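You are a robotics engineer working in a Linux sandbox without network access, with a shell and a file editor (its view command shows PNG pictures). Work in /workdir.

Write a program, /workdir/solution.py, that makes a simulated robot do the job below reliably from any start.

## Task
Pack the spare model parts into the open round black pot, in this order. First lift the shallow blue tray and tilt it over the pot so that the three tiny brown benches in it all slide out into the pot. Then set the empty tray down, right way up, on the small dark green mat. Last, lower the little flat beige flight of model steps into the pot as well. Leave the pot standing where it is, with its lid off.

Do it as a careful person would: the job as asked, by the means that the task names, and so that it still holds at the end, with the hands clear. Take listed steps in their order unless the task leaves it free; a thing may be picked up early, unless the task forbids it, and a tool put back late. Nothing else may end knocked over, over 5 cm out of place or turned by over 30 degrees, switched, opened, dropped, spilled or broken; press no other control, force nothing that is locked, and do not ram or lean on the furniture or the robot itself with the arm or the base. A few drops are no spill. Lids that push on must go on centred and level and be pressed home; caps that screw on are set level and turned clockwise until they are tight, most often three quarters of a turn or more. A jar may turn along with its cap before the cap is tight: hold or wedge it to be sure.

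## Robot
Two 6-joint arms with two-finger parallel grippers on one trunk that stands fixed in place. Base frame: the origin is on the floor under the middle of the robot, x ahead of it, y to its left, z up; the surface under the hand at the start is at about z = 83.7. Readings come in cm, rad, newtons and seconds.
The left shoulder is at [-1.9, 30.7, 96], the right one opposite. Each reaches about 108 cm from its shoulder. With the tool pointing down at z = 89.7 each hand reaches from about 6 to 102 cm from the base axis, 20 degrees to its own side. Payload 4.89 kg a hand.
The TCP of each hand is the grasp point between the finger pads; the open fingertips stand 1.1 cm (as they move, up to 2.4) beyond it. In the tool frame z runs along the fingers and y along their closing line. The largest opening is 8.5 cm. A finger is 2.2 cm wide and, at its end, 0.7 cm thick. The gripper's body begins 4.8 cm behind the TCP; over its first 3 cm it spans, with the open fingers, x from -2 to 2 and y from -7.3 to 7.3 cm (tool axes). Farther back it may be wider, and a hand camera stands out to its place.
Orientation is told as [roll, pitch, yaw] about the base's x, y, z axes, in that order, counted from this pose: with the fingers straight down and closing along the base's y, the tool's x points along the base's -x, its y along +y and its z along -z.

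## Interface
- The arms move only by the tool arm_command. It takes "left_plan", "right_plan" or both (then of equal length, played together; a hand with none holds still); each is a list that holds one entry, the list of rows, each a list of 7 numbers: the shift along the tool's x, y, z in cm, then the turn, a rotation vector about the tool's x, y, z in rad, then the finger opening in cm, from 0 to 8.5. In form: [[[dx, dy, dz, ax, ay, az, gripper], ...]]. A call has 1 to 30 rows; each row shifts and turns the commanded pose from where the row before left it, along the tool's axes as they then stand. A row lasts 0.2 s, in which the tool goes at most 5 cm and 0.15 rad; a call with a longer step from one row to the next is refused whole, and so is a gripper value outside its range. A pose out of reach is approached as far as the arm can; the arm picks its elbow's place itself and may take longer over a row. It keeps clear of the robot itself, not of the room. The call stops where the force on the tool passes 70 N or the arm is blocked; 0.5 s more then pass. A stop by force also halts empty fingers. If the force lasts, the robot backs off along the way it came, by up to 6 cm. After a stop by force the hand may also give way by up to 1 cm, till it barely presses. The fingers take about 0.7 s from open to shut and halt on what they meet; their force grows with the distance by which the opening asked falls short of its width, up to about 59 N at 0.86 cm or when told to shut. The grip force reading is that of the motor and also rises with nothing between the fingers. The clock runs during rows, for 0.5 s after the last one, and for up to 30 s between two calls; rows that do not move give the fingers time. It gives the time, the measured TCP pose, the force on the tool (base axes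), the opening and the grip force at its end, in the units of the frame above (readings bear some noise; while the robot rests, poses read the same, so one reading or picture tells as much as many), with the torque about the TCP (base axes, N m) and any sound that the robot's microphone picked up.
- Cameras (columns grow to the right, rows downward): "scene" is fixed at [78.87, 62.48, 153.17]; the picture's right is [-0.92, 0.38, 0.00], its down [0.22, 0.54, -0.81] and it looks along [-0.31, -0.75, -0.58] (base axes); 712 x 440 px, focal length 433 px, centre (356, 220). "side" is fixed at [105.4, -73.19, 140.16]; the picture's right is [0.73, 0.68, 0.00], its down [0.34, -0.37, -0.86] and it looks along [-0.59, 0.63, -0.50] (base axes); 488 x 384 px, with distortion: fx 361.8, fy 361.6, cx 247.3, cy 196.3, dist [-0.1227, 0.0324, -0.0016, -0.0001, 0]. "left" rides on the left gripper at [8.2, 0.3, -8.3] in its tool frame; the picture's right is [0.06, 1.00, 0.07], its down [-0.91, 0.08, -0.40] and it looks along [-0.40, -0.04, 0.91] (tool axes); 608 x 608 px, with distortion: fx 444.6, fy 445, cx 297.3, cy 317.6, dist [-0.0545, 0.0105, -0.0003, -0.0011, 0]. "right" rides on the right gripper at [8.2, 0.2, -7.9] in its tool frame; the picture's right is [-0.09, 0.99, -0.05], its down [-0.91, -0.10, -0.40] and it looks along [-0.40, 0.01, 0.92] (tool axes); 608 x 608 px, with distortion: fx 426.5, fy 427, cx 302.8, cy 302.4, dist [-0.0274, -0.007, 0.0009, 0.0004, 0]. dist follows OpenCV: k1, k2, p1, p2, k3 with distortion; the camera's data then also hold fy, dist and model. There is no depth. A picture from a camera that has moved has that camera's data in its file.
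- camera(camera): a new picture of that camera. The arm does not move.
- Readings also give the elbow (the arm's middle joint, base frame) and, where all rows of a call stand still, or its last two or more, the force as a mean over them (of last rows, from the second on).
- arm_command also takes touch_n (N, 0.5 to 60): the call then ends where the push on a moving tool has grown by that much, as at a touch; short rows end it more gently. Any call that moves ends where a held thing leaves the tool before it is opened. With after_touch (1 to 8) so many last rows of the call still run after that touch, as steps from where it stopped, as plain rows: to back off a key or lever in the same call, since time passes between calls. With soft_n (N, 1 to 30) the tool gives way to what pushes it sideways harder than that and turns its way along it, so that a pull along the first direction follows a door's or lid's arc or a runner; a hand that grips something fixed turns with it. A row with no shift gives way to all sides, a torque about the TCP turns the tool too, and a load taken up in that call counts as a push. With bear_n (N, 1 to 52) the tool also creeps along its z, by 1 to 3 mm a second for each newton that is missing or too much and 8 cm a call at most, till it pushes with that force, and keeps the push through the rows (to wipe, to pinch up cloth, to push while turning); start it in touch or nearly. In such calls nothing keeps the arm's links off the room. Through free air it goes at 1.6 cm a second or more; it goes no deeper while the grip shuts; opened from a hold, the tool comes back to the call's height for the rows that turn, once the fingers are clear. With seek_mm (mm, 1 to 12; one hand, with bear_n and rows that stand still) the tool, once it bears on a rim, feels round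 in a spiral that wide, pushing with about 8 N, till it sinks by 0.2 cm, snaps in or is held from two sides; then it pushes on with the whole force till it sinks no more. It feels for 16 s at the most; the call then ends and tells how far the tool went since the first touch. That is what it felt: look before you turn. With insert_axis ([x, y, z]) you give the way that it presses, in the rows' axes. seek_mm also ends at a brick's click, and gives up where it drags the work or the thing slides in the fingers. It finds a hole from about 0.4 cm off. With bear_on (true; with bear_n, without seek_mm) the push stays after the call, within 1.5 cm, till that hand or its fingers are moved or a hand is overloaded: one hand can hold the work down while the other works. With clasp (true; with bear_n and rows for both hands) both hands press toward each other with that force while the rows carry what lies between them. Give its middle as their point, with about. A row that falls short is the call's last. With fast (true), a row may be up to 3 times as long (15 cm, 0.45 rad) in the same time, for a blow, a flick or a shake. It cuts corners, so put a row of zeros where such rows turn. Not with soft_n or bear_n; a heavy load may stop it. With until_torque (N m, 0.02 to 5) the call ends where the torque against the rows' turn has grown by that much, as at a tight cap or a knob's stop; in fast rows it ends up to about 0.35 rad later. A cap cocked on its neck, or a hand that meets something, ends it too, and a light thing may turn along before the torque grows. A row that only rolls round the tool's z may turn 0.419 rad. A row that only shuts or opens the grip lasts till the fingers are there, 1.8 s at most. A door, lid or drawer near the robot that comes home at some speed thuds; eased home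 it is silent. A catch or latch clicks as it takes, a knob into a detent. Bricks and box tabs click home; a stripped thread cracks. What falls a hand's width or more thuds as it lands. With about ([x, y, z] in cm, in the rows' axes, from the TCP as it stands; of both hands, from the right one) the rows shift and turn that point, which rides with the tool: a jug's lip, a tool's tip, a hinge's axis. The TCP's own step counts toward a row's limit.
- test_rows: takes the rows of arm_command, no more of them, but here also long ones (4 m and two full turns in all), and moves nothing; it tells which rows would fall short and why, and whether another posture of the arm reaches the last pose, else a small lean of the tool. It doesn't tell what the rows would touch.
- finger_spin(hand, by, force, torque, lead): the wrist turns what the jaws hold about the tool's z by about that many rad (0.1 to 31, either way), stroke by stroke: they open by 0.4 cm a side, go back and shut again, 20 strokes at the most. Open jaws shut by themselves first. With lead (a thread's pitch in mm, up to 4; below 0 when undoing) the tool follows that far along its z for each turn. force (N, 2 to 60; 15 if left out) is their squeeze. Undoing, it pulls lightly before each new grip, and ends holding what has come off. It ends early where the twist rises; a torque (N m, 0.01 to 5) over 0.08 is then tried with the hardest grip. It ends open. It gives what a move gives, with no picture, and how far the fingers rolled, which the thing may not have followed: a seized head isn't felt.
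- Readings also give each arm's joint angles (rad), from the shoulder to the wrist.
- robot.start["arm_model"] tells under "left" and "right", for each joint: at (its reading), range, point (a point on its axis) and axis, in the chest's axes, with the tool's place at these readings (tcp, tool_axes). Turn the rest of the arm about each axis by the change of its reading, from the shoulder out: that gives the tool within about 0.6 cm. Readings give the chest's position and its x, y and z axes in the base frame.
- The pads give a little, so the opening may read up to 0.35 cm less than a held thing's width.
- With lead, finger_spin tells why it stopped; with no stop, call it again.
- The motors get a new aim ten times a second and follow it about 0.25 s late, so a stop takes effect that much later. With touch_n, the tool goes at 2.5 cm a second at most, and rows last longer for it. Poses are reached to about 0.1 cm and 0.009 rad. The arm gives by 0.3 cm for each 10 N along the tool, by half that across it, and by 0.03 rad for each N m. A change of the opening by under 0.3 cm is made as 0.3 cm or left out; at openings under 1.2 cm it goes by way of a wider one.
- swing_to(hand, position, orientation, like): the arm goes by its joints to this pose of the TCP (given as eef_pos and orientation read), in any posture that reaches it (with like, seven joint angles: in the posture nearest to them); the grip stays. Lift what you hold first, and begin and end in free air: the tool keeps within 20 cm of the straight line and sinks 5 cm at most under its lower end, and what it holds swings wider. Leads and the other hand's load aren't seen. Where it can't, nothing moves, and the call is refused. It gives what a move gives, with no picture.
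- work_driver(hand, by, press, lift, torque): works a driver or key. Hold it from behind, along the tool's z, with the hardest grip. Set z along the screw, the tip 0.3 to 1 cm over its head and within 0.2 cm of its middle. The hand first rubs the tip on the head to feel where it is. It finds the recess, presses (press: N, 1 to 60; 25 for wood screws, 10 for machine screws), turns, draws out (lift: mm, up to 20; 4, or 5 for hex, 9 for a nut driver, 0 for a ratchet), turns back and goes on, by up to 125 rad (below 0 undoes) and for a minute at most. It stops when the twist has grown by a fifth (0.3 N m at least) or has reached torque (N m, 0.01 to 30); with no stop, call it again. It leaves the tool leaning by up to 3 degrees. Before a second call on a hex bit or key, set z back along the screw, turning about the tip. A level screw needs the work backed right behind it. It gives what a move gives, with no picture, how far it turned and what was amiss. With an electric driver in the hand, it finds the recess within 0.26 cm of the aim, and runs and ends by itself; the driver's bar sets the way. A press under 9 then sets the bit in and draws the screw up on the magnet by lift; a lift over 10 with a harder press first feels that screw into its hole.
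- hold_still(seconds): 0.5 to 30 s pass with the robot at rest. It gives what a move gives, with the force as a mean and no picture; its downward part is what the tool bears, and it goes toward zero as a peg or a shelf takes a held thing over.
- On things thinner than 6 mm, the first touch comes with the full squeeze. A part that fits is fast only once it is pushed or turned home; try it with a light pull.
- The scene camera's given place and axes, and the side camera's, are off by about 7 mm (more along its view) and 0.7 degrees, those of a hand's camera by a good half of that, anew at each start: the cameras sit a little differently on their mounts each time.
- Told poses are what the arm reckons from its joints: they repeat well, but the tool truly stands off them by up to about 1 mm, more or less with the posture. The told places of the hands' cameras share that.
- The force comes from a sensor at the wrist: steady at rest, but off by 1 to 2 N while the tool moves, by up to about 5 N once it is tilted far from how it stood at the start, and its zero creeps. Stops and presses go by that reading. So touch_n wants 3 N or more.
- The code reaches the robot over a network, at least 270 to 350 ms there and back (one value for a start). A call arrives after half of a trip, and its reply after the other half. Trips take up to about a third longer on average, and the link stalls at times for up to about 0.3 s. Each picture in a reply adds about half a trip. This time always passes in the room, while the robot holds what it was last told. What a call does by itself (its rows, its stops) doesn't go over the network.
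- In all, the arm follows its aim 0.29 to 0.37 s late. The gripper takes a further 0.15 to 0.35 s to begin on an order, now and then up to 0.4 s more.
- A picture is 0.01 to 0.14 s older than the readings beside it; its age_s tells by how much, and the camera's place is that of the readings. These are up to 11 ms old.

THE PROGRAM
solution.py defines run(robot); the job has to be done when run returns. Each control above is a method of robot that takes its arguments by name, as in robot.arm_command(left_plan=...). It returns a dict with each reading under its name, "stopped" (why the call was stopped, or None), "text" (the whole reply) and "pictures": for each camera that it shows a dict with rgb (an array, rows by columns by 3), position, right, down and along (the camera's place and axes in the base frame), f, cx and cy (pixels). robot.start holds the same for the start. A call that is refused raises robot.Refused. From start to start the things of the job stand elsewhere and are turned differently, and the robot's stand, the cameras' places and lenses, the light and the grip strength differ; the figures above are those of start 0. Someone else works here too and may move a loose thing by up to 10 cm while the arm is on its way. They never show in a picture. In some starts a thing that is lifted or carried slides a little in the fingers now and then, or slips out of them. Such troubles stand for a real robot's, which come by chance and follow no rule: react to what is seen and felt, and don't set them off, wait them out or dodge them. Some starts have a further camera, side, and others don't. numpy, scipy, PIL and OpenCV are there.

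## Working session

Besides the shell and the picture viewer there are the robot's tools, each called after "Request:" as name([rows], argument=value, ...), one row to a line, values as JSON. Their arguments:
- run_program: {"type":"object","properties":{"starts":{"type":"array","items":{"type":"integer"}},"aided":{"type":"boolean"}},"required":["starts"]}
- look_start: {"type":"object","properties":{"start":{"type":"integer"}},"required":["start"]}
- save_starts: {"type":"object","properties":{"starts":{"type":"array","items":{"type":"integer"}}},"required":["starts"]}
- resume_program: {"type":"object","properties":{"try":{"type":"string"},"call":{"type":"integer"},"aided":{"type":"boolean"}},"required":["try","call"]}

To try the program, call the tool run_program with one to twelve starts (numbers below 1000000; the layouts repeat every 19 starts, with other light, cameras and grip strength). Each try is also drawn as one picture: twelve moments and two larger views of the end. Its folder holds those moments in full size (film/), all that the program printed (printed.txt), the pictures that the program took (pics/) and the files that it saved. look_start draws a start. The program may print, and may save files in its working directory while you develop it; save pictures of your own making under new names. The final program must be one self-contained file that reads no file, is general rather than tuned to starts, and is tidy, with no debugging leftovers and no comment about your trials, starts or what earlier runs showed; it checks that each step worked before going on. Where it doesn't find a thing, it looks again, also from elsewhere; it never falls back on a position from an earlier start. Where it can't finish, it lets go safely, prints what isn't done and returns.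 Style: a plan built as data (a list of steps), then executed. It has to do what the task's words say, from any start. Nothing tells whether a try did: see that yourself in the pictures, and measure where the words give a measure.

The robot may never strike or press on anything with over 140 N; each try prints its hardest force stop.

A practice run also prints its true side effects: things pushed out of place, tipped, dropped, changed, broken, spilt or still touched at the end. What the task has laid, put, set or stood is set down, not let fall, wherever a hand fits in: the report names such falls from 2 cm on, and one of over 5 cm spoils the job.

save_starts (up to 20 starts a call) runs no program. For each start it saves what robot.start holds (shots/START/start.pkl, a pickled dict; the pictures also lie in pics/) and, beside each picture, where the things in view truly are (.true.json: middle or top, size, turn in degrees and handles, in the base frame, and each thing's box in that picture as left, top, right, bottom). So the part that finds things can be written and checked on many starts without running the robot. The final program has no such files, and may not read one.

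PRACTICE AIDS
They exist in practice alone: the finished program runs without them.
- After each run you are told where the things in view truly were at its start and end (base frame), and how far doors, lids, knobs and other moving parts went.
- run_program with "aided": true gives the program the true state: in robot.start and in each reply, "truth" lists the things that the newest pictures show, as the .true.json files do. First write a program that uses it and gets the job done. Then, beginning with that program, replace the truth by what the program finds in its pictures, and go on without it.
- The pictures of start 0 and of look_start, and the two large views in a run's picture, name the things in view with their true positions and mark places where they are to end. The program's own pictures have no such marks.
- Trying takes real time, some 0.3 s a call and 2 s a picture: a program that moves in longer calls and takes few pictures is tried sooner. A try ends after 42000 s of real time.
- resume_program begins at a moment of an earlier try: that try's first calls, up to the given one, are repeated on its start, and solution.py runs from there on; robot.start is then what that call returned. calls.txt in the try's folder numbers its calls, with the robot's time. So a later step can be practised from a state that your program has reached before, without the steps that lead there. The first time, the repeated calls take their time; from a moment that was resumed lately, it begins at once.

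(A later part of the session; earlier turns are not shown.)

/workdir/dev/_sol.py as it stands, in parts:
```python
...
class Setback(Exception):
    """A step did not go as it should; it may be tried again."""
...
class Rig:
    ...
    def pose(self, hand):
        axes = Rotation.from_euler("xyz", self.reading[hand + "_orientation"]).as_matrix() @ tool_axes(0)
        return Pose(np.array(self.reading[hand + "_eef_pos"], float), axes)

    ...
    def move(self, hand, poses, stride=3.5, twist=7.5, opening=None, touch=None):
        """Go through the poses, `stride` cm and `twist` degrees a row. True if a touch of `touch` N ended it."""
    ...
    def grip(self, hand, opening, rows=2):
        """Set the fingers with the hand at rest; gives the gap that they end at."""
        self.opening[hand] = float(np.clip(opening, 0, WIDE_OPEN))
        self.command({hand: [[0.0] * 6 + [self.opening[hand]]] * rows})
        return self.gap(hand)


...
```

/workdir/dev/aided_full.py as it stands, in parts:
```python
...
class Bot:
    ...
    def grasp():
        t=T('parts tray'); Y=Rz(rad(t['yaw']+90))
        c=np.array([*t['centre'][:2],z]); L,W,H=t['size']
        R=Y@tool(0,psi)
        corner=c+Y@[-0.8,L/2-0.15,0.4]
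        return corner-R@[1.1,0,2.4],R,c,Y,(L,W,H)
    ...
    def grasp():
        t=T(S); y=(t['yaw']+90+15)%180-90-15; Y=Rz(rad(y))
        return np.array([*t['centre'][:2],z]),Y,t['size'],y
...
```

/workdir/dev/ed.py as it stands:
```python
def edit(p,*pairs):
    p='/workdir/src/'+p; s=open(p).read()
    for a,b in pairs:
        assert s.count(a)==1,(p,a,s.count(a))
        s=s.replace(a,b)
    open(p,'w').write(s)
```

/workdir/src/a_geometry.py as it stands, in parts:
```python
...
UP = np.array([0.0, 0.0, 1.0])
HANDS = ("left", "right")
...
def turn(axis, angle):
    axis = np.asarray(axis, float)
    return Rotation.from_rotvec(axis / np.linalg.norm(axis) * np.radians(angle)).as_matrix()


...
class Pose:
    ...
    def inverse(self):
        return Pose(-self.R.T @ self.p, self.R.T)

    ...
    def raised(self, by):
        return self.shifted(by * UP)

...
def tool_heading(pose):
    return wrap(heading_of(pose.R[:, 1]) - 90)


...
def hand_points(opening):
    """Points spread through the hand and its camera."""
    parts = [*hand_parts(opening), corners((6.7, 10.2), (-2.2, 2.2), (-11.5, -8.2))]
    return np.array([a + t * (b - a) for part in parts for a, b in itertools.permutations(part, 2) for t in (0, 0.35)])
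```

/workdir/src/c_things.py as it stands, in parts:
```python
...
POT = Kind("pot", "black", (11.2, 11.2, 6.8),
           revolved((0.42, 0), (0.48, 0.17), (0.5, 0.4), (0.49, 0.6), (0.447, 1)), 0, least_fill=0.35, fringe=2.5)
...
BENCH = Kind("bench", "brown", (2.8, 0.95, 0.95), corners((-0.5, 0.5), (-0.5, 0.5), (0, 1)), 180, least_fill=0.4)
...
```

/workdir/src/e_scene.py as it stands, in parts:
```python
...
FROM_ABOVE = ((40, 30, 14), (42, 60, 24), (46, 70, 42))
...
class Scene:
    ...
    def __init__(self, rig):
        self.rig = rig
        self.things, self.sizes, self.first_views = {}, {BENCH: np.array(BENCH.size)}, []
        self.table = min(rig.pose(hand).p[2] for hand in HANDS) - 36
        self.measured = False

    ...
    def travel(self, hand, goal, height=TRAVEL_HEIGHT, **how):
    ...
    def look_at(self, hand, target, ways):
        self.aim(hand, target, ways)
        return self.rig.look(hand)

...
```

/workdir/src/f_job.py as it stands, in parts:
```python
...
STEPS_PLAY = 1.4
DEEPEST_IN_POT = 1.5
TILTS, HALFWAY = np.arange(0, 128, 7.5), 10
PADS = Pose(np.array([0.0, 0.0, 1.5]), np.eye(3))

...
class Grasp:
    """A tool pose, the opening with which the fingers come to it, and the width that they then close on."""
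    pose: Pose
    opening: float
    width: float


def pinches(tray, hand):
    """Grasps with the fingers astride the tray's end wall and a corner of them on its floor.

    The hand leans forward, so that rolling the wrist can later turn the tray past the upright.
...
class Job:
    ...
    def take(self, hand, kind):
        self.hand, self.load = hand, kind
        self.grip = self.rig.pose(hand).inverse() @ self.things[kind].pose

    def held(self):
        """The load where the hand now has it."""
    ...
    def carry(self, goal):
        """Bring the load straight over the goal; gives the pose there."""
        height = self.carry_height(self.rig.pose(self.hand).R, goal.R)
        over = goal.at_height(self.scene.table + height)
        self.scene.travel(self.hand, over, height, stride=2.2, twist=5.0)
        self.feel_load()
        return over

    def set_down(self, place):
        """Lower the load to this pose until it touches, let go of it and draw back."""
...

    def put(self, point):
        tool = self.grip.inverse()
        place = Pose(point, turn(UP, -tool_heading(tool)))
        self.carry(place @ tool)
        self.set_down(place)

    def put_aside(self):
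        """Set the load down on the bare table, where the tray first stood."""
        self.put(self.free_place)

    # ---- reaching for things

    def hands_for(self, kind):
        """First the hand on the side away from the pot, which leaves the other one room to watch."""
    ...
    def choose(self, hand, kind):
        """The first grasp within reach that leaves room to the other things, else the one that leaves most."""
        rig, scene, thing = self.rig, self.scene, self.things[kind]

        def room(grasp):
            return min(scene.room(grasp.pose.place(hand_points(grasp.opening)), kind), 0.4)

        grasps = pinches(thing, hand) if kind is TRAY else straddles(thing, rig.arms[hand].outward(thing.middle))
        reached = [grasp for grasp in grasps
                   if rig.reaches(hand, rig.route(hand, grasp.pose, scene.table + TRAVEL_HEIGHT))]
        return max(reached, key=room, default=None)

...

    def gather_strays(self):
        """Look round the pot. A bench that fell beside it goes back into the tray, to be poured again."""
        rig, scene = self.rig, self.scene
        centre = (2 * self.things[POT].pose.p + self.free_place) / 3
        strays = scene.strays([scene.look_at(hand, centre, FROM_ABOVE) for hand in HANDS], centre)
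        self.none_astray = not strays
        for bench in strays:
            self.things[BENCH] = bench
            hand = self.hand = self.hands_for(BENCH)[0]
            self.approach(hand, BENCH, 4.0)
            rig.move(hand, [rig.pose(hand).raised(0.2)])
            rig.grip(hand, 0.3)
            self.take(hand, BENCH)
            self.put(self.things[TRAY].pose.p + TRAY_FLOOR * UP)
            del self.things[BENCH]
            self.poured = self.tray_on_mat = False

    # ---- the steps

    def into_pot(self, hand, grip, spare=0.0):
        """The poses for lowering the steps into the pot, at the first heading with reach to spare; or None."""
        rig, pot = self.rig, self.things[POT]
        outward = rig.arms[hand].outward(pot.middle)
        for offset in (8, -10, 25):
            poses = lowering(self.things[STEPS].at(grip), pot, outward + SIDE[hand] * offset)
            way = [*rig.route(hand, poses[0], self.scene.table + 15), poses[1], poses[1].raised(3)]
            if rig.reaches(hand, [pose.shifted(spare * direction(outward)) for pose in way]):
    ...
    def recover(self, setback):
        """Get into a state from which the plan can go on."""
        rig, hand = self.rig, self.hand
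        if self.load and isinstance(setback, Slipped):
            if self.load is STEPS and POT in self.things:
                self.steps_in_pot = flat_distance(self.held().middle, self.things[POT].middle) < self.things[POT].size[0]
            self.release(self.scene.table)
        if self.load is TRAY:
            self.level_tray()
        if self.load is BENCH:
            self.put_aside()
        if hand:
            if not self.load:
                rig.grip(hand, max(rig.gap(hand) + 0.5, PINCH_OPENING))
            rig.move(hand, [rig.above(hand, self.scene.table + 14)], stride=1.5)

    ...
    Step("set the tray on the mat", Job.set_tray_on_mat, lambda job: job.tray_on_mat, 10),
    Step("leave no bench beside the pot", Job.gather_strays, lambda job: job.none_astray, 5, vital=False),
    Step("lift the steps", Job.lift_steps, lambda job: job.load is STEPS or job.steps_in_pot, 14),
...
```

```bash
cd /workdir && sed -n '/== leave no/,$p' runs/020_start29/log.txt | cut -c1-210 | grep -v ' pic ' | head -70
```

```text
== leave no bench beside the pot
   [64] t116 left 10 [ 61.71  -7.27 116.45] [  0.   7. -30.] F [-0.4  0.7  0.4] gap 8.46  
   [67] t120 right 10 [ 57.63 -27.98 116.9 ] [ -0. -24.  70.] F [0.  0.5 0.6] gap 8.5  
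 strays ['bench p[ 62.69 -10.12  87.19] yaw 46.3 tilt 0.0 size[2.8  0.95 0.95] sup 0.87 fill 0.91 seen 0.56', 'bench p[62.15 -6.06 87.19] yaw -58.5 tilt 0.0 size[2.8  0.95 0.95] sup 0.77 fill 0.74 seen 1.58']
   [70] t124 left 10 [ 62.66  -9.75 102.25] [0. 5. 0.] F [-0.5 -0.2  0.8] gap 8.46  
 update True bench p[ 62.56 -10.21  87.19] yaw 46.7 tilt 0.0 size[2.8  0.95 0.95] sup 0.88 fill 0.87 seen 0.60
   [72] t129 left 12 [ 62.69 -10.33  94.03] [  0.  -1. -43.] F [-2.2  4.2 19. ] gap 4.37  
PRINT leave no bench beside the pot: the left hand fell short of its goal
   [73] t132 left 2 [ 62.75 -10.16  94.09] [  1.  -1. -43.] F [0.3 2.  2.7] gap 5.03  
   [74] t134 left 5 [ 62.81 -10.3   99.53] [  0.  -0. -43.] F [0.1 0.  0.2] gap 4.91  
in recover Traceback (most recent call last):
  File "solution.py", line 1535, in execute
    step.act(job)
    ~~~~~~~~^^^^^
  File "solution.py", line 1604, in <lambda>
    PLAN[i] = replace(st, act=(lambda st: lambda job: _act(st, job))(st))
                                                      ~~~~^^^^^^^^^
  File "solution.py", line 1589, in _act
    try: st.act(job)
         ~~~~~~^^^^^
  File "solution.py", line 1363, in gather_strays
    self.approach(hand, BENCH, 4.0)
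    ~~~~~~~~~~~~~^^^^^^^^^^^^^^^^^^
  File "solution.py", line 1217, in approach
    scene.travel(hand, grasp.pose.raised(hover), 13.0, opening=grasp.opening, stride=2.5)
    ~~~~~~~~~~~~^^^^^^^^^^^^^^^^^^^^^^^^^^^^^^^^^^^^^^^^^^^^^^^^^^^^^^^^^^^^^^^^^^^^^^^^^
  File "solution.py", line 872, in travel
    rig.move(hand, poses, **how)
    ~~~~~~~~^^^^^^^^^^^^^^^^^^^^
  File "solution.py", line 802, in move
    raise FellShort(f"the {hand} hand fell short of its goal")
<run_path>.FellShort: the left hand fell short of its goal

During handling of the above exception, another exception occurred:

Traceback (most recent call last):
  File "solution.py", line 1595, in _recover2
    try: _recover(job, s)
         ~~~~~~~~^^^^^^^^
  File "solution.py", line 1485, in recover
    rig.move(hand, [rig.above(hand, self.scene.table + 14)], stride=1.5)
    ~~~~~~~~^^^^^^^^^^^^^^^^^^^^^^^^^^^^^^^^^^^^^^^^^^^^^^^^^^^^^^^^^^^^
  File "solution.py", line 802, in move
    raise FellShort(f"the {hand} hand fell short of its goal")
<run_path>.FellShort: the left hand fell short of its goal

== leave no bench beside the pot
   [76] t136 left 7 [ 61.81  -7.17 116.46] [ -0.   7. -30.] F [-0.9 -0.2  0.4] gap 8.5  
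 strays ['bench p[62.12 -6.02 87.19] yaw -58.4 tilt 0.0 size[2.8  0.95 0.95] sup 0.84 fill 0.70 seen 1.60', 'bench p[62.19 -6.12 87.19] yaw -58.8 tilt 0.0 size[2.8  0.95 0.95] sup 0.83 fill 0.68 seen 1.57']
   [80] t140 left 6 [ 61.96  -5.68 102.27] [ 0.  5. -0.] F [-0.6 -0.2  0.8] gap 8.5  
 update True bench p[62.04 -6.02 87.19] yaw -57.9 tilt 0.0 size[2.8  0.95 0.95] sup 0.93 fill 0.91 seen 1.00
   [82] t148 left 24 [61.97 -5.8  93.16] [  0.   0. 122.] F [-0.1  0.   1.1] gap 2.3  
 update True bench p[62.22 -6.14 87.19] yaw -56.6 tilt 0.0 size[2.8  0.95 0.95] sup 0.79 fill 0.90 seen 1.15
   [85] t153 left 21 [62.08 -5.91 89.11] [  0.   0. 123.] F [-0.8  0.3  1.5] gap 2.3 eft hand): the force on the tool changed b 
   [86] t155 left 1 [62.09 -5.91 89.31] [  0.   0. 123.] F [-0.5  0.1  0.5] gap 2.3  
   [87] t156 left 2 [62.13 -5.94 89.65] [ -0.   0. 123.] F [-0.1  0.6 -0.3] gap 0.35 ft hand): the force on the tool passed its ['stops so far: 1, the hardest at 70 N']
PRINT leave no bench beside the pot: the left hand cannot get there
   [88] t163 left 30 [61.51  2.97 99.17] [-0.  0. 13.] F [-0.1 -0.2 -0.2] gap 0.31  ['stops so far: 1, the hardest at 70 N']
   [89] t165 left 4 [61.41  4.09 99.17] [-0.  0. -0.] F [-0.2 -0.2  0. ] gap 0.31  ['stops so far: 1, the hardest at 70 N']
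in recover Traceback (most recent call last):
  File "solution.py", line 1535, in execute
    step.act(job)
    ~~~~~~~~^^^^^
  File "solution.py", line 1604, in <lambda>
    PLAN[i] = replace(st, act=(lambda st: lambda job: _act(st, job))(st))
                                                      ~~~~^^^^^^^^^
  File "solution.py", line 1589, in _act
    try: st.act(job)
         ~~~~~~^^^^^
  File "solution.py", line 1367, in gather_strays
```

View /workdir/runs/020_start29/film.png

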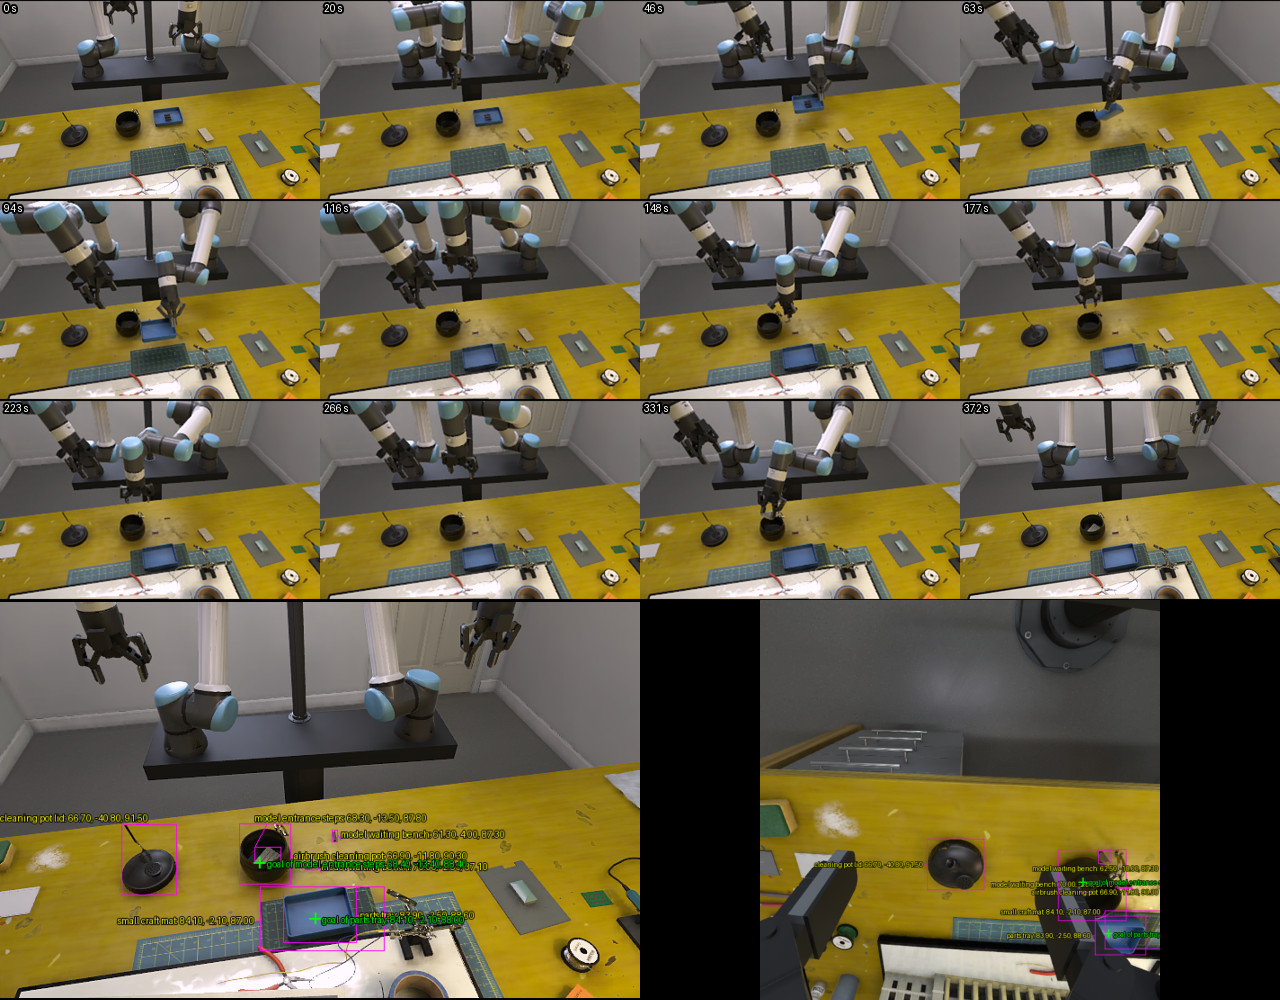

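```bash
cd /workdir/dev && python3 - <<'E'
from ed import edit
s=open('/workdir/src/f_job.py').read()
a=s.index('    def gather_strays'); b=s.index('    # ---- the steps\n')
s=s[:a]+'''    def check_spill(self):
        centre = (2 * self.things[POT].pose.p + self.free_place) / 3
        strays = self.scene.strays([self.scene.look_at(hand, centre, FROM_ABOVE) for hand in HANDS], centre)
        self.none_astray = not strays
        if strays:
            raise Setback("a bench lies on the table")

'''+s[b:]
open('/workdir/src/f_job.py','w').write(s)
edit('f_job.py',
('''    def put(self, point):
        tool = self.grip.inverse()
        place = Pose(point, turn(UP, -tool_heading(tool)))
        self.carry(place @ tool)
        self.set_down(place)

    def put_aside(self):
        """Set the load down on the bare table, where the tray first stood."""
        self.put(self.free_place)
''','''    def put_aside(self):
        """Set the load down on the bare table, where the tray first stood."""
        tool = self.grip.inverse()
        place = Pose(self.free_place, turn(UP, -tool_heading(tool)))
        self.carry(place @ tool)
        self.set_down(place)
'''),
('''        if self.load is BENCH:
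            self.put_aside()
''',''),
('''Job.gather_strays, lambda job: job.none_astray, 5, vital=False''','''Job.check_spill, lambda job: job.none_astray, 1, vital=False'''),
('''        def room(grasp):
            return min(scene.room(grasp.pose.place(hand_points(grasp.opening)), kind), 0.4)

        grasps =''','''        grasps ='''),
('''self.things[kind]

        grasps =''','''self.things[kind]
        grasps ='''),
('''return max(reached, key=room, default=None)''','''return max(reached, key=lambda grasp: min(scene.room(grasp.points(), kind), ROOM_ENOUGH), default=None)'''),
('''    width: float

''','''    width: float

    def points(self):
        return self.pose.place(hand_points(self.opening))

'''),
('''DEEPEST_IN_POT = 1.5
''','''DEEPEST_IN_POT = 1.5
ROOM_ENOUGH = 0.4
'''),
('''                scene.travel(hand, grasp.pose.raised(hover), 13.0, opening=grasp.opening, stride=2.5)
''','''                touch = 5.0 if scene.room(grasp.points(), kind) < ROOM_ENOUGH else None
                if scene.travel(hand, grasp.pose.raised(hover), 13.0, opening=grasp.opening, stride=2.5, touch=touch):
                    raise Setback(f"there is no room for the hand beside the {kind.name}")
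'''))
edit('e_scene.py',('{BENCH: np.array(BENCH.size)}','{}'),
('''        rig.move(hand, poses, **how)
''','''        return rig.move(hand, poses, **how)
'''))
E
cd /workdir; python3 dev/build.py
```

```text
1597 lines
```

Request:
run_program(starts=[39])

```text
start 39: the program ran to its end; ended at 193 s after 104 calls; force stops 0; side effects: none; picture: runs/021_start39/film.png
truly, at the start (base frame, cm): parts tray middle [62.6, 7.5, 77.2], turned -84.0 degrees; airbrush cleaning pot middle [58.8, -13.3, 79.3], turned 90.0 degrees; model waiting bench middle [61.2, 7.3, 76.9], turned -84.0 degrees; model waiting bench middle [63.9, 7.6, 76.9], turned -84.0 degrees; model waiting bench middle [62.6, 7.5, 76.9], turned -84.0 degrees; small craft mat middle [83.5, 2.7, 76.3], turned -84.0 degrees; model entrance steps middle [55.3, 35.1, 76.6], turned 175.0 degrees; cleaning pot lid middle [69.5, -32.8, 80.3], turned -84.0 degrees
truly, at the end (base frame, cm): parts tray middle [83.1, 2.6, 77.6], turned -84.0 degrees; airbrush cleaning pot middle [58.8, -13.3, 79.3], turned 90.0 degrees; model waiting bench middle [58.5, -10.3, 76.6], turned -16.0 degrees; model waiting bench middle [54.6, -14.6, 76.6], turned 144.0 degrees; model waiting bench middle [55.9, -11.0, 76.7], turned -36.0 degrees; small craft mat middle [83.5, 2.7, 76.3], turned -84.0 degrees; model entrance steps middle [56.7, -12.8, 77.5], turned 144.0 degrees
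truly, parts that move: magnifier turns from -5 (shut) to 95 (open) degrees: -0.3 at the start, -0.4 to -0.3 on the way, -0.4 at the end; magnifier wing nut turns from -180 (shut) to 90 (open) degrees: -0 at the start, -0 to -0 on the way, -0 at the end; clip arm turns from -60 (shut) to 60 (open) degrees: -0 at the start, -0 to -0 on the way, -0 at the end; clip wing nut turns from -180 (shut) to 90 (open) degrees: 0 at the start, 0 to 0 on the way, 0 at the end; stand cross bar turns from -60 (shut) to 60 (open) degrees: 0 at the start, 0 to 0 on the way, 0 at the end; spare-clamp wing nut turns from -180 (shut) to 90 (open) degrees: 0 at the start, 0 to 0 on the way, 0 at the end; crocodile clip turns from 0 (shut) to 26 (open) degrees: -0 at the start, -0 to -0 on the way, -0 at the end; spare clamp pin turns from -50 (shut) to 50 (open) degrees: -0 at the start, -0 to -0 on the way, -0 at the end
done
```

Request:
run_program(starts=[40,41,42,43,44,45,46,47,48,49,50,51])

```text
start 40: the program ran to its end; ended at 287 s after 155 calls; force stops 0; side effects: none; picture: runs/022_start40/film.png
truly, at the start (base frame, cm): parts tray middle [58.2, -0.6, 76.6], turned -88.0 degrees; airbrush cleaning pot middle [52.0, -27.1, 78.5], turned 82.0 degrees; model waiting bench middle [56.9, -0.7, 76.3], turned -88.0 degrees; model waiting bench middle [59.6, -0.6, 76.3], turned -88.0 degrees; model waiting bench middle [58.3, -0.6, 76.3], turned -88.0 degrees; small craft mat middle [77.8, -6.8, 75.7], turned -88.0 degrees; model entrance steps middle [49.3, 35.3, 75.9], turned 67.0 degrees
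truly, at the end (base frame, cm): parts tray middle [77.9, -6.8, 76.9], turned -88.0 degrees; airbrush cleaning pot middle [52.1, -27.1, 78.5], turned 82.0 degrees; model waiting bench middle [53.4, -25.9, 76.0], turned -93.0 degrees; model waiting bench middle [47.8, -28.4, 76.0], turned 111.0 degrees; model waiting bench middle [47.0, -28.2, 76.0], turned -69.0 degrees; small craft mat middle [77.8, -6.8, 75.7], turned -88.0 degrees; model entrance steps middle [50.0, -26.3, 76.3], turned -57.0 degrees; cleaning pot lid middle [61.8, -39.6, 79.5], turned -88.0 degrees
truly, parts that move: magnifier wing nut turns from -180 (shut) to 90 (open) degrees: 0 at the start, 0 to 0 on the way, 0 at the end; magnifier turns from -5 (shut) to 95 (open) degrees: -0.2 at the start, -0.2 to -0.2 on the way, -0.2 at the end; spare-clamp wing nut turns from -180 (shut) to 90 (open) degrees: 0 at the start, 0 to 0 on the way, 0 at the end; spare clamp pin turns from -50 (shut) to 50 (open) degrees: -0 at the start, -0 to -0 on the way, -0 at the end; stand cross bar turns from -60 (shut) to 60 (open) degrees: 0 at the start, 0 to 0 on the way, 0 at the end; clip arm turns from -60 (shut) to 60 (open) degrees: -0 at the start, -0 to -0 on the way, -0 at the end; crocodile clip turns from 0 (shut) to 26 (open) degrees: -0.1 at the start, -0.1 to -0.1 on the way, -0.1 at the end; bar wing nut turns from -180 (shut) to 90 (open) degrees: 0 at the start, 0 to 0 on the way, 0 at the end
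lower the steps into the pot: it slipped out of the fingers
lower the steps into the pot: it slipped out of the fingers
lower the steps into the pot: it slipped out of the fingers
done

start 41: the program ran to its end; ended at 217 s after 114 calls; force stops 0; side effects: none; picture: runs/022_start41/film.png
truly, at the start (base frame, cm): parts tray middle [60.0, 5.2, 85.5], turned -85.0 degrees; airbrush cleaning pot middle [56.7, -11.5, 87.8], turned -72.0 degrees; model waiting bench middle [58.5, 5.1, 85.2], turned -85.0 degrees; model waiting bench middle [61.5, 5.4, 85.2], turned -85.0 degrees; model waiting bench middle [60.0, 5.2, 85.2], turned -85.0 degrees; small craft mat middle [82.8, -0.7, 84.5], turned -85.0 degrees; model entrance steps middle [60.6, 17.4, 84.8], turned -84.0 degrees
truly, at the end (base frame, cm): parts tray middle [60.0, 5.2, 85.5], turned -85.0 degrees; airbrush cleaning pot middle [56.7, -11.5, 87.8], turned -72.0 degrees; model waiting bench middle [58.5, 5.1, 85.2], turned -85.0 degrees; model waiting bench middle [61.5, 5.4, 85.2], turned -85.0 degrees; model waiting bench middle [60.0, 5.2, 85.2], turned -85.0 degrees; small craft mat middle [82.8, -0.7, 84.5], turned -85.0 degrees; model entrance steps middle [60.6, 17.4, 84.8], turned -84.0 degrees; cleaning pot lid middle [66.3, -39.3, 89.0], turned -85.0 degrees
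truly, parts that move: magnifier turns from -5 (shut) to 95 (open) degrees: -0.2 at the start, -0.2 to -0.2 on the way, -0.2 at the end; magnifier wing nut turns from -180 (shut) to 90 (open) degrees: 0 at the start, 0 to 0 on the way, 0 at the end; clip arm turns from -60 (shut) to 60 (open) degrees: -0 at the start, -0 to -0 on the way, -0 at the end; clip wing nut turns from -180 (shut) to 90 (open) degrees: 0 at the start, 0 to 0 on the way, 0 at the end; stand cross bar turns from -60 (shut) to 60 (open) degrees: 0 at the start, 0 to 0 on the way, 0 at the end; spare-clamp wing nut turns from -180 (shut) to 90 (open) degrees: 0 at the start, 0 to 0 on the way, 0 at the end; crocodile clip turns from 0 (shut) to 26 (open) degrees: -0.1 at the start, -0.1 to -0.1 on the way, -0.1 at the end; bar wing nut turns from -180 (shut) to 90 (open) degrees: 0 at the start, 0 to 0 on the way, 0 at the end
lift the tray: there is no room for the hand beside the tray
lift the tray: there is no room for the hand beside the tray
lift the tray: there is no room for the hand beside the tray
lift the tray: there is no room for the hand beside the tray
lift the tray: there is no room for the hand beside the tray
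lift the tray: there is no room for the hand beside the tray
lift the tray: there is no room for the hand beside the tray
lift the tray: there is no room for the hand beside the tray
lift the tray: there is no room for the hand beside the tray
lift the tray: there is no room for the hand beside the tray
lift the tray: there is no room for the hand beside the tray
lift the tray: there is no room for the hand beside the tray
lift the tray: there is no room for the hand beside the tray
lift the tray: there is no room for the hand beside the tray
not done: lift the tray; pour the benches into the pot; set the tray on the mat; leave no bench beside the pot; lift the steps; lower the steps into the pot; check the result; draw the hands back

start 42: the program ran to its end; ended at 203 s after 107 calls; force stops 0; side effects: none; picture: runs/022_start42/film.png
truly, at the start (base frame, cm): parts tray middle [57.3, 1.7, 85.6], turned -84.0 degrees; airbrush cleaning pot middle [60.0, -22.3, 87.8], turned 136.0 degrees; model waiting bench middle [55.8, 1.5, 85.3], turned -84.0 degrees; model waiting bench middle [58.8, 1.9, 85.3], turned -84.0 degrees; model waiting bench middle [57.3, 1.7, 85.3], turned -84.0 degrees; small craft mat middle [80.4, -3.6, 84.6], turned -84.0 degrees; model entrance steps middle [45.0, 19.3, 84.9], turned -152.0 degrees
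truly, at the end (base frame, cm): parts tray middle [80.1, -3.6, 86.1], turned -83.0 degrees; airbrush cleaning pot middle [60.0, -22.3, 87.8], turned 136.0 degrees; model waiting bench middle [59.0, -19.6, 84.9], turned -8.0 degrees; model waiting bench middle [57.6, -20.5, 85.0], turned -1.0 degrees; model waiting bench middle [55.7, -25.8, 84.9], turned 159.0 degrees; small craft mat middle [80.4, -3.6, 84.5], turned -84.0 degrees; model entrance steps middle [58.2, -23.7, 85.9], turned 142.0 degrees; cleaning pot lid middle [64.9, -42.9, 89.0], turned -84.0 degrees
truly, parts that move: magnifier turns from -5 (shut) to 95 (open) degrees: -0.2 at the start, -0.3 to -0.2 on the way, -0.3 at the end; magnifier wing nut turns from -180 (shut) to 90 (open) degrees: 0 at the start, 0 to 0 on the way, 0 at the end; spare-clamp wing nut turns from -180 (shut) to 90 (open) degrees: 0 at the start, 0 to 0 on the way, 0 at the end; clip arm turns from -60 (shut) to 60 (open) degrees: -0 at the start, -0 to -0 on the way, -0 at the end; stand cross bar turns from -60 (shut) to 60 (open) degrees: 0 at the start, 0 to 0 on the way, 0 at the end; spare clamp pin turns from -50 (shut) to 50 (open) degrees: -0 at the start, -0 to -0 on the way, -0 at the end; crocodile clip turns from 0 (shut) to 26 (open) degrees: -0 at the start, -0 to -0 on the way, -0 at the end; clip wing nut turns from -180 (shut) to 90 (open) degrees: 0 at the start, 0 to 0 on the way, 0 at the end
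done

start 43: the program ran to its end; ended at 205 s after 107 calls; force stops 0; side effects: none; picture: runs/022_start43/film.png
truly, at the start (base frame, cm): parts tray middle [54.9, -1.3, 83.6], turned -93.0 degrees; airbrush cleaning pot middle [48.3, -19.5, 85.8], turned -145.0 degrees; model waiting bench middle [53.5, -1.2, 83.2], turned -93.0 degrees; model waiting bench middle [56.4, -1.3, 83.2], turned -93.0 degrees; model waiting bench middle [54.9, -1.3, 83.2], turned -93.0 degrees; small craft mat middle [76.6, -9.9, 82.5], turned -93.0 degrees; model entrance steps middle [52.6, 23.9, 82.8], turned -33.0 degrees; cleaning pot lid middle [55.7, -45.7, 86.9], turned -93.0 degrees
truly, at the end (base frame, cm): parts tray middle [76.3, -9.9, 84.0], turned -92.0 degrees; airbrush cleaning pot middle [48.5, -19.7, 85.8], turned -145.0 degrees; model waiting bench middle [46.3, -23.5, 82.9], turned -56.0 degrees; model waiting bench middle [52.2, -19.3, 82.9], turned -154.0 degrees; model waiting bench middle [48.8, -25.6, 82.9], turned 167.0 degrees; small craft mat middle [76.6, -9.9, 82.5], turned -93.0 degrees; model entrance steps middle [49.5, -20.9, 83.8], turned -38.0 degrees; cleaning pot lid middle [55.7, -45.7, 86.9], turned -93.0 degrees
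truly, parts that move: magnifier turns from -5 (shut) to 95 (open) degrees: -0.1 at the start, -0.2 to -0.1 on the way, -0.2 at the end; magnifier wing nut turns from -180 (shut) to 90 (open) degrees: 0 at the start, 0 to 0 on the way, 0 at the end; spare-clamp wing nut turns from -180 (shut) to 90 (open) degrees: 0 at the start, 0 to 0 on the way, 0 at the end; spare clamp pin turns from -50 (shut) to 50 (open) degrees: -0 at the start, -0 to -0 on the way, -0 at the end; pliers handle turns from 0 (shut) to 50 (open) degrees: 34 at the start, 34 to 34 on the way, 34 at the end; stand cross bar turns from -60 (shut) to 60 (open) degrees: 0 at the start, 0 to 0 on the way, 0 at the end; clip arm turns from -60 (shut) to 60 (open) degrees: -0 at the start, -0 to -0 on the way, -0 at the end; clip wing nut turns from -180 (shut) to 90 (open) degrees: -0 at the start, -0 to -0 on the way, -0 at the end
done

start 44: the program ran to its end; ended at 238 s after 135 calls; force stops 0; side effects: model entrance steps was let fall 3 cm into its place; picture: runs/022_start44/film.png
truly, at the start (base frame, cm): parts tray middle [54.7, 4.5, 84.5], turned -84.0 degrees; airbrush cleaning pot middle [50.3, -14.1, 86.7], turned -87.0 degrees; model waiting bench middle [53.2, 4.3, 84.1], turned -84.0 degrees; model waiting bench middle [56.2, 4.7, 84.1], turned -84.0 degrees; model waiting bench middle [54.7, 4.5, 84.1], turned -84.0 degrees; small craft mat middle [77.6, -0.8, 83.5], turned -84.0 degrees; model entrance steps middle [49.0, 34.0, 83.8], turned 153.0 degrees; cleaning pot lid middle [62.1, -39.9, 87.9], turned -84.0 degrees
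truly, at the end (base frame, cm): parts tray middle [77.3, -0.8, 84.9], turned -84.0 degrees; airbrush cleaning pot middle [50.3, -14.1, 86.7], turned -87.0 degrees; model waiting bench middle [55.6, -11.8, 84.0], turned 130.0 degrees; model waiting bench middle [53.3, -10.7, 84.1], turned 127.0 degrees; model waiting bench middle [49.6, -16.8, 83.8], turned -36.0 degrees; small craft mat middle [77.6, -0.8, 83.4], turned -84.0 degrees; model entrance steps middle [51.7, -13.5, 84.2], turned 152.0 degrees; cleaning pot lid middle [62.1, -39.9, 87.9], turned -84.0 degrees
truly, parts that move: magnifier turns from -5 (shut) to 95 (open) degrees: -0.2 at the start, -0.3 to -0.2 on the way, -0.3 at the end; magnifier wing nut turns from -180 (shut) to 90 (open) degrees: 0 at the start, 0 to 0 on the way, 0 at the end; clip arm turns from -60 (shut) to 60 (open) degrees: -0 at the start, -0 to -0 on the way, -0 at the end; clip wing nut turns from -180 (shut) to 90 (open) degrees: 0 at the start, 0 to 0 on the way, 0 at the end; stand cross bar turns from -60 (shut) to 60 (open) degrees: 0 at the start, 0 to 0 on the way, 0 at the end; crocodile clip turns from 0 (shut) to 26 (open) degrees: -0 at the start, -0 to -0 on the way, -0 at the end; spare-clamp wing nut turns from -180 (shut) to 90 (open) degrees: -0 at the start, -0 to -0 on the way, -0 at the end; bar wing nut turns from -180 (shut) to 90 (open) degrees: 0 at the start, 0 to 0 on the way, 0 at the end
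lower the steps into the pot: it slipped out of the fingers
lower the steps into the pot: it slipped out of the fingers
done

start 45: the program ran to its end; ended at 197 s after 104 calls; force stops 0; side effects: none; picture: runs/022_start45/film.png
truly, at the start (base frame, cm): parts tray middle [54.8, -8.2, 86.2], turned -97.0 degrees; airbrush cleaning pot middle [56.4, -31.0, 88.3], turned -138.0 degrees; model waiting bench middle [53.4, -8.0, 85.9], turned -97.0 degrees; model waiting bench middle [56.2, -8.3, 85.9], turned -97.0 degrees; model waiting bench middle [54.8, -8.2, 85.9], turned -97.0 degrees; small craft mat middle [75.3, -18.0, 85.2], turned -97.0 degrees; model entrance steps middle [52.0, 17.0, 85.5], turned 147.0 degrees; magnifier middle [78.8, -2.1, 90.6], turned to -0.2 degrees (shut -5.0, open 95.0); magnifier wing nut middle [84.5, -3.2, 93.8], turned to 0.0 degrees (shut -180.0, open 90.0)
truly, at the end (base frame, cm): parts tray middle [75.0, -17.8, 86.6], turned -96.0 degrees; airbrush cleaning pot middle [56.4, -31.0, 88.3], turned -138.0 degrees; model waiting bench middle [56.6, -35.5, 85.7], turned -73.0 degrees; model waiting bench middle [56.7, -29.2, 85.5], turned -156.0 degrees; model waiting bench middle [54.5, -31.5, 85.7], turned 141.0 degrees; small craft mat middle [75.3, -18.0, 85.2], turned -97.0 degrees; model entrance steps middle [57.7, -31.9, 86.4], turned 138.0 degrees; cleaning pot lid middle [52.5, -51.5, 89.5], turned -97.0 degrees
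truly, parts that move: magnifier turns from -5 (shut) to 95 (open) degrees: -0.2 at the start, -0.4 to -0.2 on the way, -0.4 at the end; magnifier wing nut turns from -180 (shut) to 90 (open) degrees: 0 at the start, 0 to 0 on the way, 0 at the end; clip arm turns from -60 (shut) to 60 (open) degrees: -0 at the start, -0 to -0 on the way, -0 at the end; crocodile clip turns from 0 (shut) to 26 (open) degrees: -0.1 at the start, -0.1 to -0.1 on the way, -0.1 at the end; clip wing nut turns from -180 (shut) to 90 (open) degrees: 0 at the start, 0 to 0 on the way, 0 at the end; pliers handle turns from 0 (shut) to 50 (open) degrees: 34 at the start, 34 to 34 on the way, 34 at the end; spare clamp pin turns from -50 (shut) to 50 (open) degrees: -0 at the start, -0 to -0 on the way, -0 at the end; spare-clamp wing nut turns from -180 (shut) to 90 (open) degrees: -0 at the start, -0 to -0 on the way, -0 at the end
done

start 46: the program ran to its end; ended at 282 s after 153 calls; force stops 0; side effects: none; picture: runs/022_start46/film.png
truly, at the start (base frame, cm): parts tray middle [55.3, -9.6, 85.2], turned -97.0 degrees; airbrush cleaning pot middle [55.2, -40.5, 87.5], turned 77.0 degrees; model waiting bench middle [53.8, -9.5, 84.9], turned -97.0 degrees; model waiting bench middle [56.8, -9.8, 84.9], turned -97.0 degrees; model waiting bench middle [55.3, -9.6, 84.9], turned -97.0 degrees; small craft mat middle [76.7, -20.0, 84.2], turned -97.0 degrees; model entrance steps middle [70.1, 27.4, 84.5], turned 69.0 degrees; cleaning pot lid middle [52.6, -55.0, 88.7], turned -97.0 degrees
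truly, at the end (base frame, cm): parts tray middle [76.4, -19.8, 85.7], turned -97.0 degrees; airbrush cleaning pot middle [55.2, -40.6, 87.5], turned 78.0 degrees; model waiting bench middle [55.4, -42.6, 84.6], turned -69.0 degrees; model waiting bench middle [56.7, -39.6, 84.6], turned 91.0 degrees; model waiting bench middle [52.4, -43.7, 84.6], turned -113.0 degrees; small craft mat middle [76.7, -20.0, 84.2], turned -97.0 degrees; model entrance steps middle [53.3, -39.6, 85.5], turned -49.0 degrees; cleaning pot lid middle [52.6, -55.0, 88.7], turned -97.0 degrees
truly, parts that move: clip arm turns from -60 (shut) to 60 (open) degrees: -0 at the start, -0 to -0 on the way, -0 at the end; crocodile clip turns from 0 (shut) to 26 (open) degrees: -0 at the start, -0 to -0 on the way, -0 at the end; clip wing nut turns from -180 (shut) to 90 (open) degrees: 0 at the start, 0 to 0 on the way, 0 at the end; magnifier turns from -5 (shut) to 95 (open) degrees: -0.2 at the start, -0.3 to -0.2 on the way, -0.3 at the end; magnifier wing nut turns from -180 (shut) to 90 (open) degrees: 0 at the start, 0 to 0 on the way, 0 at the end; pliers handle turns from 0 (shut) to 50 (open) degrees: 34 at the start, 34 to 34 on the way, 34 at the end; spare clamp pin turns from -50 (shut) to 50 (open) degrees: -0 at the start, -0 to -0 on the way, -0 at the end; spare-clamp wing nut turns from -180 (shut) to 90 (open) degrees: 0 at the start, 0 to 0 on the way, 0 at the end
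lift the steps: it slipped out of the fingers
lower the steps into the pot: it slipped out of the fingers
lower the steps into the pot: it slipped out of the fingers
done

start 47: the program ran to its end; ended at 305 s after 161 calls; force stops 0; side effects: none; picture: runs/022_start47/film.png
truly, at the start (base frame, cm): parts tray middle [55.1, 0.8, 87.8], turned -90.0 degrees; airbrush cleaning pot middle [66.4, -29.5, 90.1], turned -93.0 degrees; model waiting bench middle [53.6, 0.8, 87.5], turned -90.0 degrees; model waiting bench middle [56.6, 0.8, 87.5], turned -90.0 degrees; model waiting bench middle [55.1, 0.8, 87.5], turned -90.0 degrees; small craft mat middle [77.2, -7.0, 86.8], turned -90.0 degrees; model entrance steps middle [66.9, 15.0, 87.1], turned -120.0 degrees; cleaning pot lid middle [57.6, -43.7, 91.2], turned -90.0 degrees; magnifier middle [78.9, 9.6, 92.4], turned to -0.2 degrees (shut -5.0, open 95.0)
truly, at the end (base frame, cm): parts tray middle [76.8, -6.9, 88.3], turned -90.0 degrees; airbrush cleaning pot middle [66.7, -29.5, 90.1], turned -94.0 degrees; model waiting bench middle [72.5, -29.5, 87.2], turned 89.0 degrees; model waiting bench middle [68.4, -26.3, 87.3], turned 116.0 degrees; model waiting bench middle [70.7, -30.8, 87.2], turned -103.0 degrees; small craft mat middle [77.2, -7.0, 86.8], turned -90.0 degrees; model entrance steps middle [68.3, -29.8, 88.1], turned 8.0 degrees; cleaning pot lid middle [57.6, -43.7, 91.2], turned -90.0 degrees
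truly, parts that move: magnifier turns from -5 (shut) to 95 (open) degrees: -0.2 at the start, -0.3 to -0.2 on the way, -0.3 at the end; magnifier wing nut turns from -180 (shut) to 90 (open) degrees: -0 at the start, -0 to -0 on the way, -0 at the end; spare-clamp wing nut turns from -180 (shut) to 90 (open) degrees: 0 at the start, 0 to 0 on the way, 0 at the end; spare clamp pin turns from -50 (shut) to 50 (open) degrees: -0 at the start, -0 to -0 on the way, -0 at the end; stand cross bar turns from -60 (shut) to 60 (open) degrees: 0 at the start, 0 to 0 on the way, 0 at the end; bar wing nut turns from -180 (shut) to 90 (open) degrees: 0 at the start, 0 to 0 on the way, 0 at the end; pliers handle turns from 0 (shut) to 50 (open) degrees: 34 at the start, 34 to 34 on the way, 34 at the end; clip wing nut turns from -180 (shut) to 90 (open) degrees: 0 at the start, 0 to 0 on the way, 0 at the end
pour the benches into the pot: the tray did not come to rest where it should
pour the benches into the pot: the tray had slid too far in the fingers
lower the steps into the pot: it slipped out of the fingers
done

start 48: the program ran to its end; ended at 193 s after 104 calls; force stops 0; side effects: none; picture: runs/022_start48/film.png
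truly, at the start (base frame, cm): parts tray middle [61.2, 4.3, 88.0], turned -87.0 degrees; airbrush cleaning pot middle [64.4, -14.0, 90.3], turned -135.0 degrees; model waiting bench middle [59.7, 4.2, 87.7], turned -87.0 degrees; model waiting bench middle [62.7, 4.3, 87.7], turned -87.0 degrees; model waiting bench middle [61.2, 4.3, 87.7], turned -87.0 degrees; small craft mat middle [84.1, -2.2, 87.0], turned -87.0 degrees; model entrance steps middle [73.8, 20.8, 87.3], turned -161.0 degrees
truly, at the end (base frame, cm): parts tray middle [83.8, -2.2, 88.6], turned -86.0 degrees; airbrush cleaning pot middle [64.5, -14.0, 90.3], turned -136.0 degrees; model waiting bench middle [68.2, -12.8, 87.4], turned -63.0 degrees; model waiting bench middle [63.7, -12.9, 87.4], turned 139.0 degrees; model waiting bench middle [66.0, -18.8, 87.5], turned -21.0 degrees; small craft mat middle [84.1, -2.2, 87.0], turned -87.0 degrees; model entrance steps middle [65.5, -16.3, 88.3], turned 158.0 degrees; cleaning pot lid middle [66.6, -40.8, 91.5], turned -87.0 degrees
truly, parts that move: magnifier turns from -5 (shut) to 95 (open) degrees: -0.2 at the start, -0.4 to -0.2 on the way, -0.4 at the end; magnifier wing nut turns from -180 (shut) to 90 (open) degrees: 0 at the start, 0 to 0 on the way, 0 at the end; spare-clamp wing nut turns from -180 (shut) to 90 (open) degrees: 0 at the start, 0 to 0 on the way, 0 at the end; spare clamp pin turns from -50 (shut) to 50 (open) degrees: -0 at the start, -0 to -0 on the way, -0 at the end; stand cross bar turns from -60 (shut) to 60 (open) degrees: 0 at the start, 0 to 0 on the way, 0 at the end; clip wing nut turns from -180 (shut) to 90 (open) degrees: -0 at the start, -0 to -0 on the way, -0 at the end; clip arm turns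 from -60 (shut) to 60 (open) degrees: -0 at the start, -0 to -0 on the way, -0 at the end; crocodile clip turns from 0 (shut) to 26 (open) degrees: -0.1 at the start, -0.1 to -0.1 on the way, -0.1 at the end
done

start 49: the program ran to its end; ended at 225 s after 126 calls; force stops 0; side effects: none; picture: runs/022_start49/film.png
truly, at the start (base frame, cm): parts tray middle [65.8, -6.4, 76.4], turned -93.0 degrees; airbrush cleaning pot middle [69.8, -24.5, 78.4], turned -101.0 degrees; model waiting bench middle [64.5, -6.3, 76.2], turned -93.0 degrees; model waiting bench middle [67.1, -6.5, 76.2], turned -93.0 degrees; model waiting bench middle [65.8, -6.4, 76.2], turned -93.0 degrees; small craft mat middle [84.9, -14.0, 75.6], turned -93.0 degrees; model entrance steps middle [64.7, 26.7, 75.8], turned 134.0 degrees; cleaning pot lid middle [66.3, -45.5, 79.4], turned -93.0 degrees
truly, at the end (base frame, cm): parts tray middle [85.1, -14.0, 76.8], turned -93.0 degrees; airbrush cleaning pot middle [70.0, -24.4, 78.4], turned -103.0 degrees; model waiting bench middle [74.0, -22.1, 75.9], turned -35.0 degrees; model waiting bench middle [72.2, -22.9, 76.0], turned -24.0 degrees; model waiting bench middle [75.3, -24.7, 75.9], turned 82.0 degrees; small craft mat middle [84.9, -14.0, 75.5], turned -93.0 degrees; model entrance steps middle [71.2, -25.1, 76.5], turned 143.0 degrees; cleaning pot lid middle [66.3, -45.5, 79.4], turned -93.0 degrees
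truly, parts that move: clip arm turns from -60 (shut) to 60 (open) degrees: -0 at the start, -0 to -0 on the way, -0 at the end; magnifier turns from -5 (shut) to 95 (open) degrees: -0.1 at the start, -0.2 to -0.1 on the way, -0.2 at the end; pliers handle turns from 0 (shut) to 50 (open) degrees: 34 at the start, 34 to 34 on the way, 34 at the end; crocodile clip turns from 0 (shut) to 26 (open) degrees: -0.1 at the start, -0.1 to -0.1 on the way, -0.1 at the end; clip wing nut turns from -180 (shut) to 90 (open) degrees: -0 at the start, -0 to -0 on the way, -0 at the end; magnifier wing nut turns from -180 (shut) to 90 (open) degrees: 0 at the start, 0 to 0 on the way, 0 at the end; spare clamp pin turns from -50 (shut) to 50 (open) degrees: -0 at the start, -0 to -0 on the way, -0 at the end; spare-clamp wing nut turns from -180 (shut) to 90 (open) degrees: 0 at the start, 0 to 0 on the way, 0 at the end
lower the steps into the pot: the pot is out of this arm's reach
done

start 50: the program ran to its end; ended at 195 s after 104 calls; force stops 0; side effects: none; picture: runs/022_start50/film.png
truly, at the start (base frame, cm): parts tray middle [57.0, -6.6, 84.9], turned -94.0 degrees; airbrush cleaning pot middle [55.8, -25.2, 87.1], turned 61.0 degrees; model waiting bench middle [55.5, -6.5, 84.6], turned -94.0 degrees; model waiting bench middle [58.5, -6.7, 84.6], turned -94.0 degrees; model waiting bench middle [57.0, -6.6, 84.6], turned -94.0 degrees; small craft mat middle [78.5, -15.6, 83.9], turned -94.0 degrees; model entrance steps middle [66.1, 8.9, 84.2], turned 35.0 degrees; cleaning pot lid middle [57.0, -51.0, 88.3], turned -94.0 degrees
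truly, at the end (base frame, cm): parts tray middle [78.3, -15.5, 85.3], turned -93.0 degrees; airbrush cleaning pot middle [55.8, -25.2, 87.1], turned 61.0 degrees; model waiting bench middle [56.5, -23.1, 84.3], turned 60.0 degrees; model waiting bench middle [52.9, -26.3, 84.4], turned -166.0 degrees; model waiting bench middle [55.4, -26.5, 84.3], turned 104.0 degrees; small craft mat middle [78.5, -15.6, 83.9], turned -94.0 degrees; model entrance steps middle [53.4, -23.6, 85.2], turned -42.0 degrees; cleaning pot lid middle [57.0, -51.0, 88.3], turned -94.0 degrees
truly, parts that move: clip arm turns from -60 (shut) to 60 (open) degrees: -0 at the start, -0 to -0 on the way, -0 at the end; crocodile clip turns from 0 (shut) to 26 (open) degrees: -0.1 at the start, -0.1 to -0.1 on the way, -0.1 at the end; clip wing nut turns from -180 (shut) to 90 (open) degrees: 0 at the start, 0 to 0 on the way, 0 at the end; spare-clamp wing nut turns from -180 (shut) to 90 (open) degrees: 0 at the start, 0 to 0 on the way, 0 at the end; magnifier turns from -5 (shut) to 95 (open) degrees: -0.2 at the start, -0.3 to -0.2 on the way, -0.3 at the end; spare clamp pin turns from -50 (shut) to 50 (open) degrees: -0 at the start, -0 to -0 on the way, -0 at the end; pliers handle turns from 0 (shut) to 50 (open) degrees: 34 at the start, 34 to 34 on the way, 34 at the end; magnifier wing nut turns from -180 (shut) to 90 (open) degrees: 0 at the start, 0 to 0 on the way, 0 at the end
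done

start 51: the program ran to its end; ended at 306 s after 172 calls; force stops 0; side effects: none; picture: runs/022_start51/film.png
truly, at the start (base frame, cm): parts tray middle [63.1, -5.0, 84.1], turned -91.0 degrees; airbrush cleaning pot middle [63.9, -24.4, 86.2], turned 83.0 degrees; model waiting bench middle [61.7, -4.9, 83.7], turned -91.0 degrees; model waiting bench middle [64.6, -5.0, 83.7], turned -91.0 degrees; model waiting bench middle [63.1, -5.0, 83.7], turned -91.0 degrees; small craft mat middle [84.8, -13.0, 83.1], turned -91.0 degrees; model entrance steps middle [53.3, 20.8, 83.4], turned 46.0 degrees
truly, at the end (base frame, cm): parts tray middle [84.5, -13.0, 84.5], turned -91.0 degrees; airbrush cleaning pot middle [63.9, -24.4, 86.2], turned 82.0 degrees; model waiting bench middle [62.6, -23.0, 83.8], turned -172.0 degrees; model waiting bench middle [62.8, -21.0, 83.4], turned -31.0 degrees; model waiting bench middle [61.8, -27.4, 83.5], turned 23.0 degrees; small craft mat middle [84.8, -13.0, 83.0], turned -91.0 degrees; model entrance steps middle [61.3, -23.8, 84.6], turned -38.0 degrees; cleaning pot lid middle [64.9, -48.9, 87.4], turned -91.0 degrees
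truly, parts that move: magnifier turns from -5 (shut) to 95 (open) degrees: -0.1 at the start, -0.2 to -0.1 on the way, -0.2 at the end; spare-clamp wing nut turns from -180 (shut) to 90 (open) degrees: 0 at the start, 0 to 0 on the way, 0 at the end; spare clamp pin turns from -50 (shut) to 50 (open) degrees: -0 at the start, -0 to -0 on the way, -0 at the end; magnifier wing nut turns from -180 (shut) to 90 (open) degrees: 0 at the start, 0 to 0 on the way, 0 at the end; clip arm turns from -60 (shut) to 60 (open) degrees: -0 at the start, -0 to -0 on the way, -0 at the end; pliers handle turns from 0 (shut) to 50 (open) degrees: 34 at the start, 34 to 34 on the way, 34 at the end; stand cross bar turns from -60 (shut) to 60 (open) degrees: 0 at the start, 0 to 0 on the way, 0 at the end; clip wing nut turns from -180 (shut) to 90 (open) degrees: 0 at the start, 0 to 0 on the way, 0 at the end
lift the steps: it slipped out of the fingers
lower the steps into the pot: it slipped out of the fingers
lower the steps into the pot: it slipped out of the fingers
lower the steps into the pot: it slipped out of the fingers
done
```

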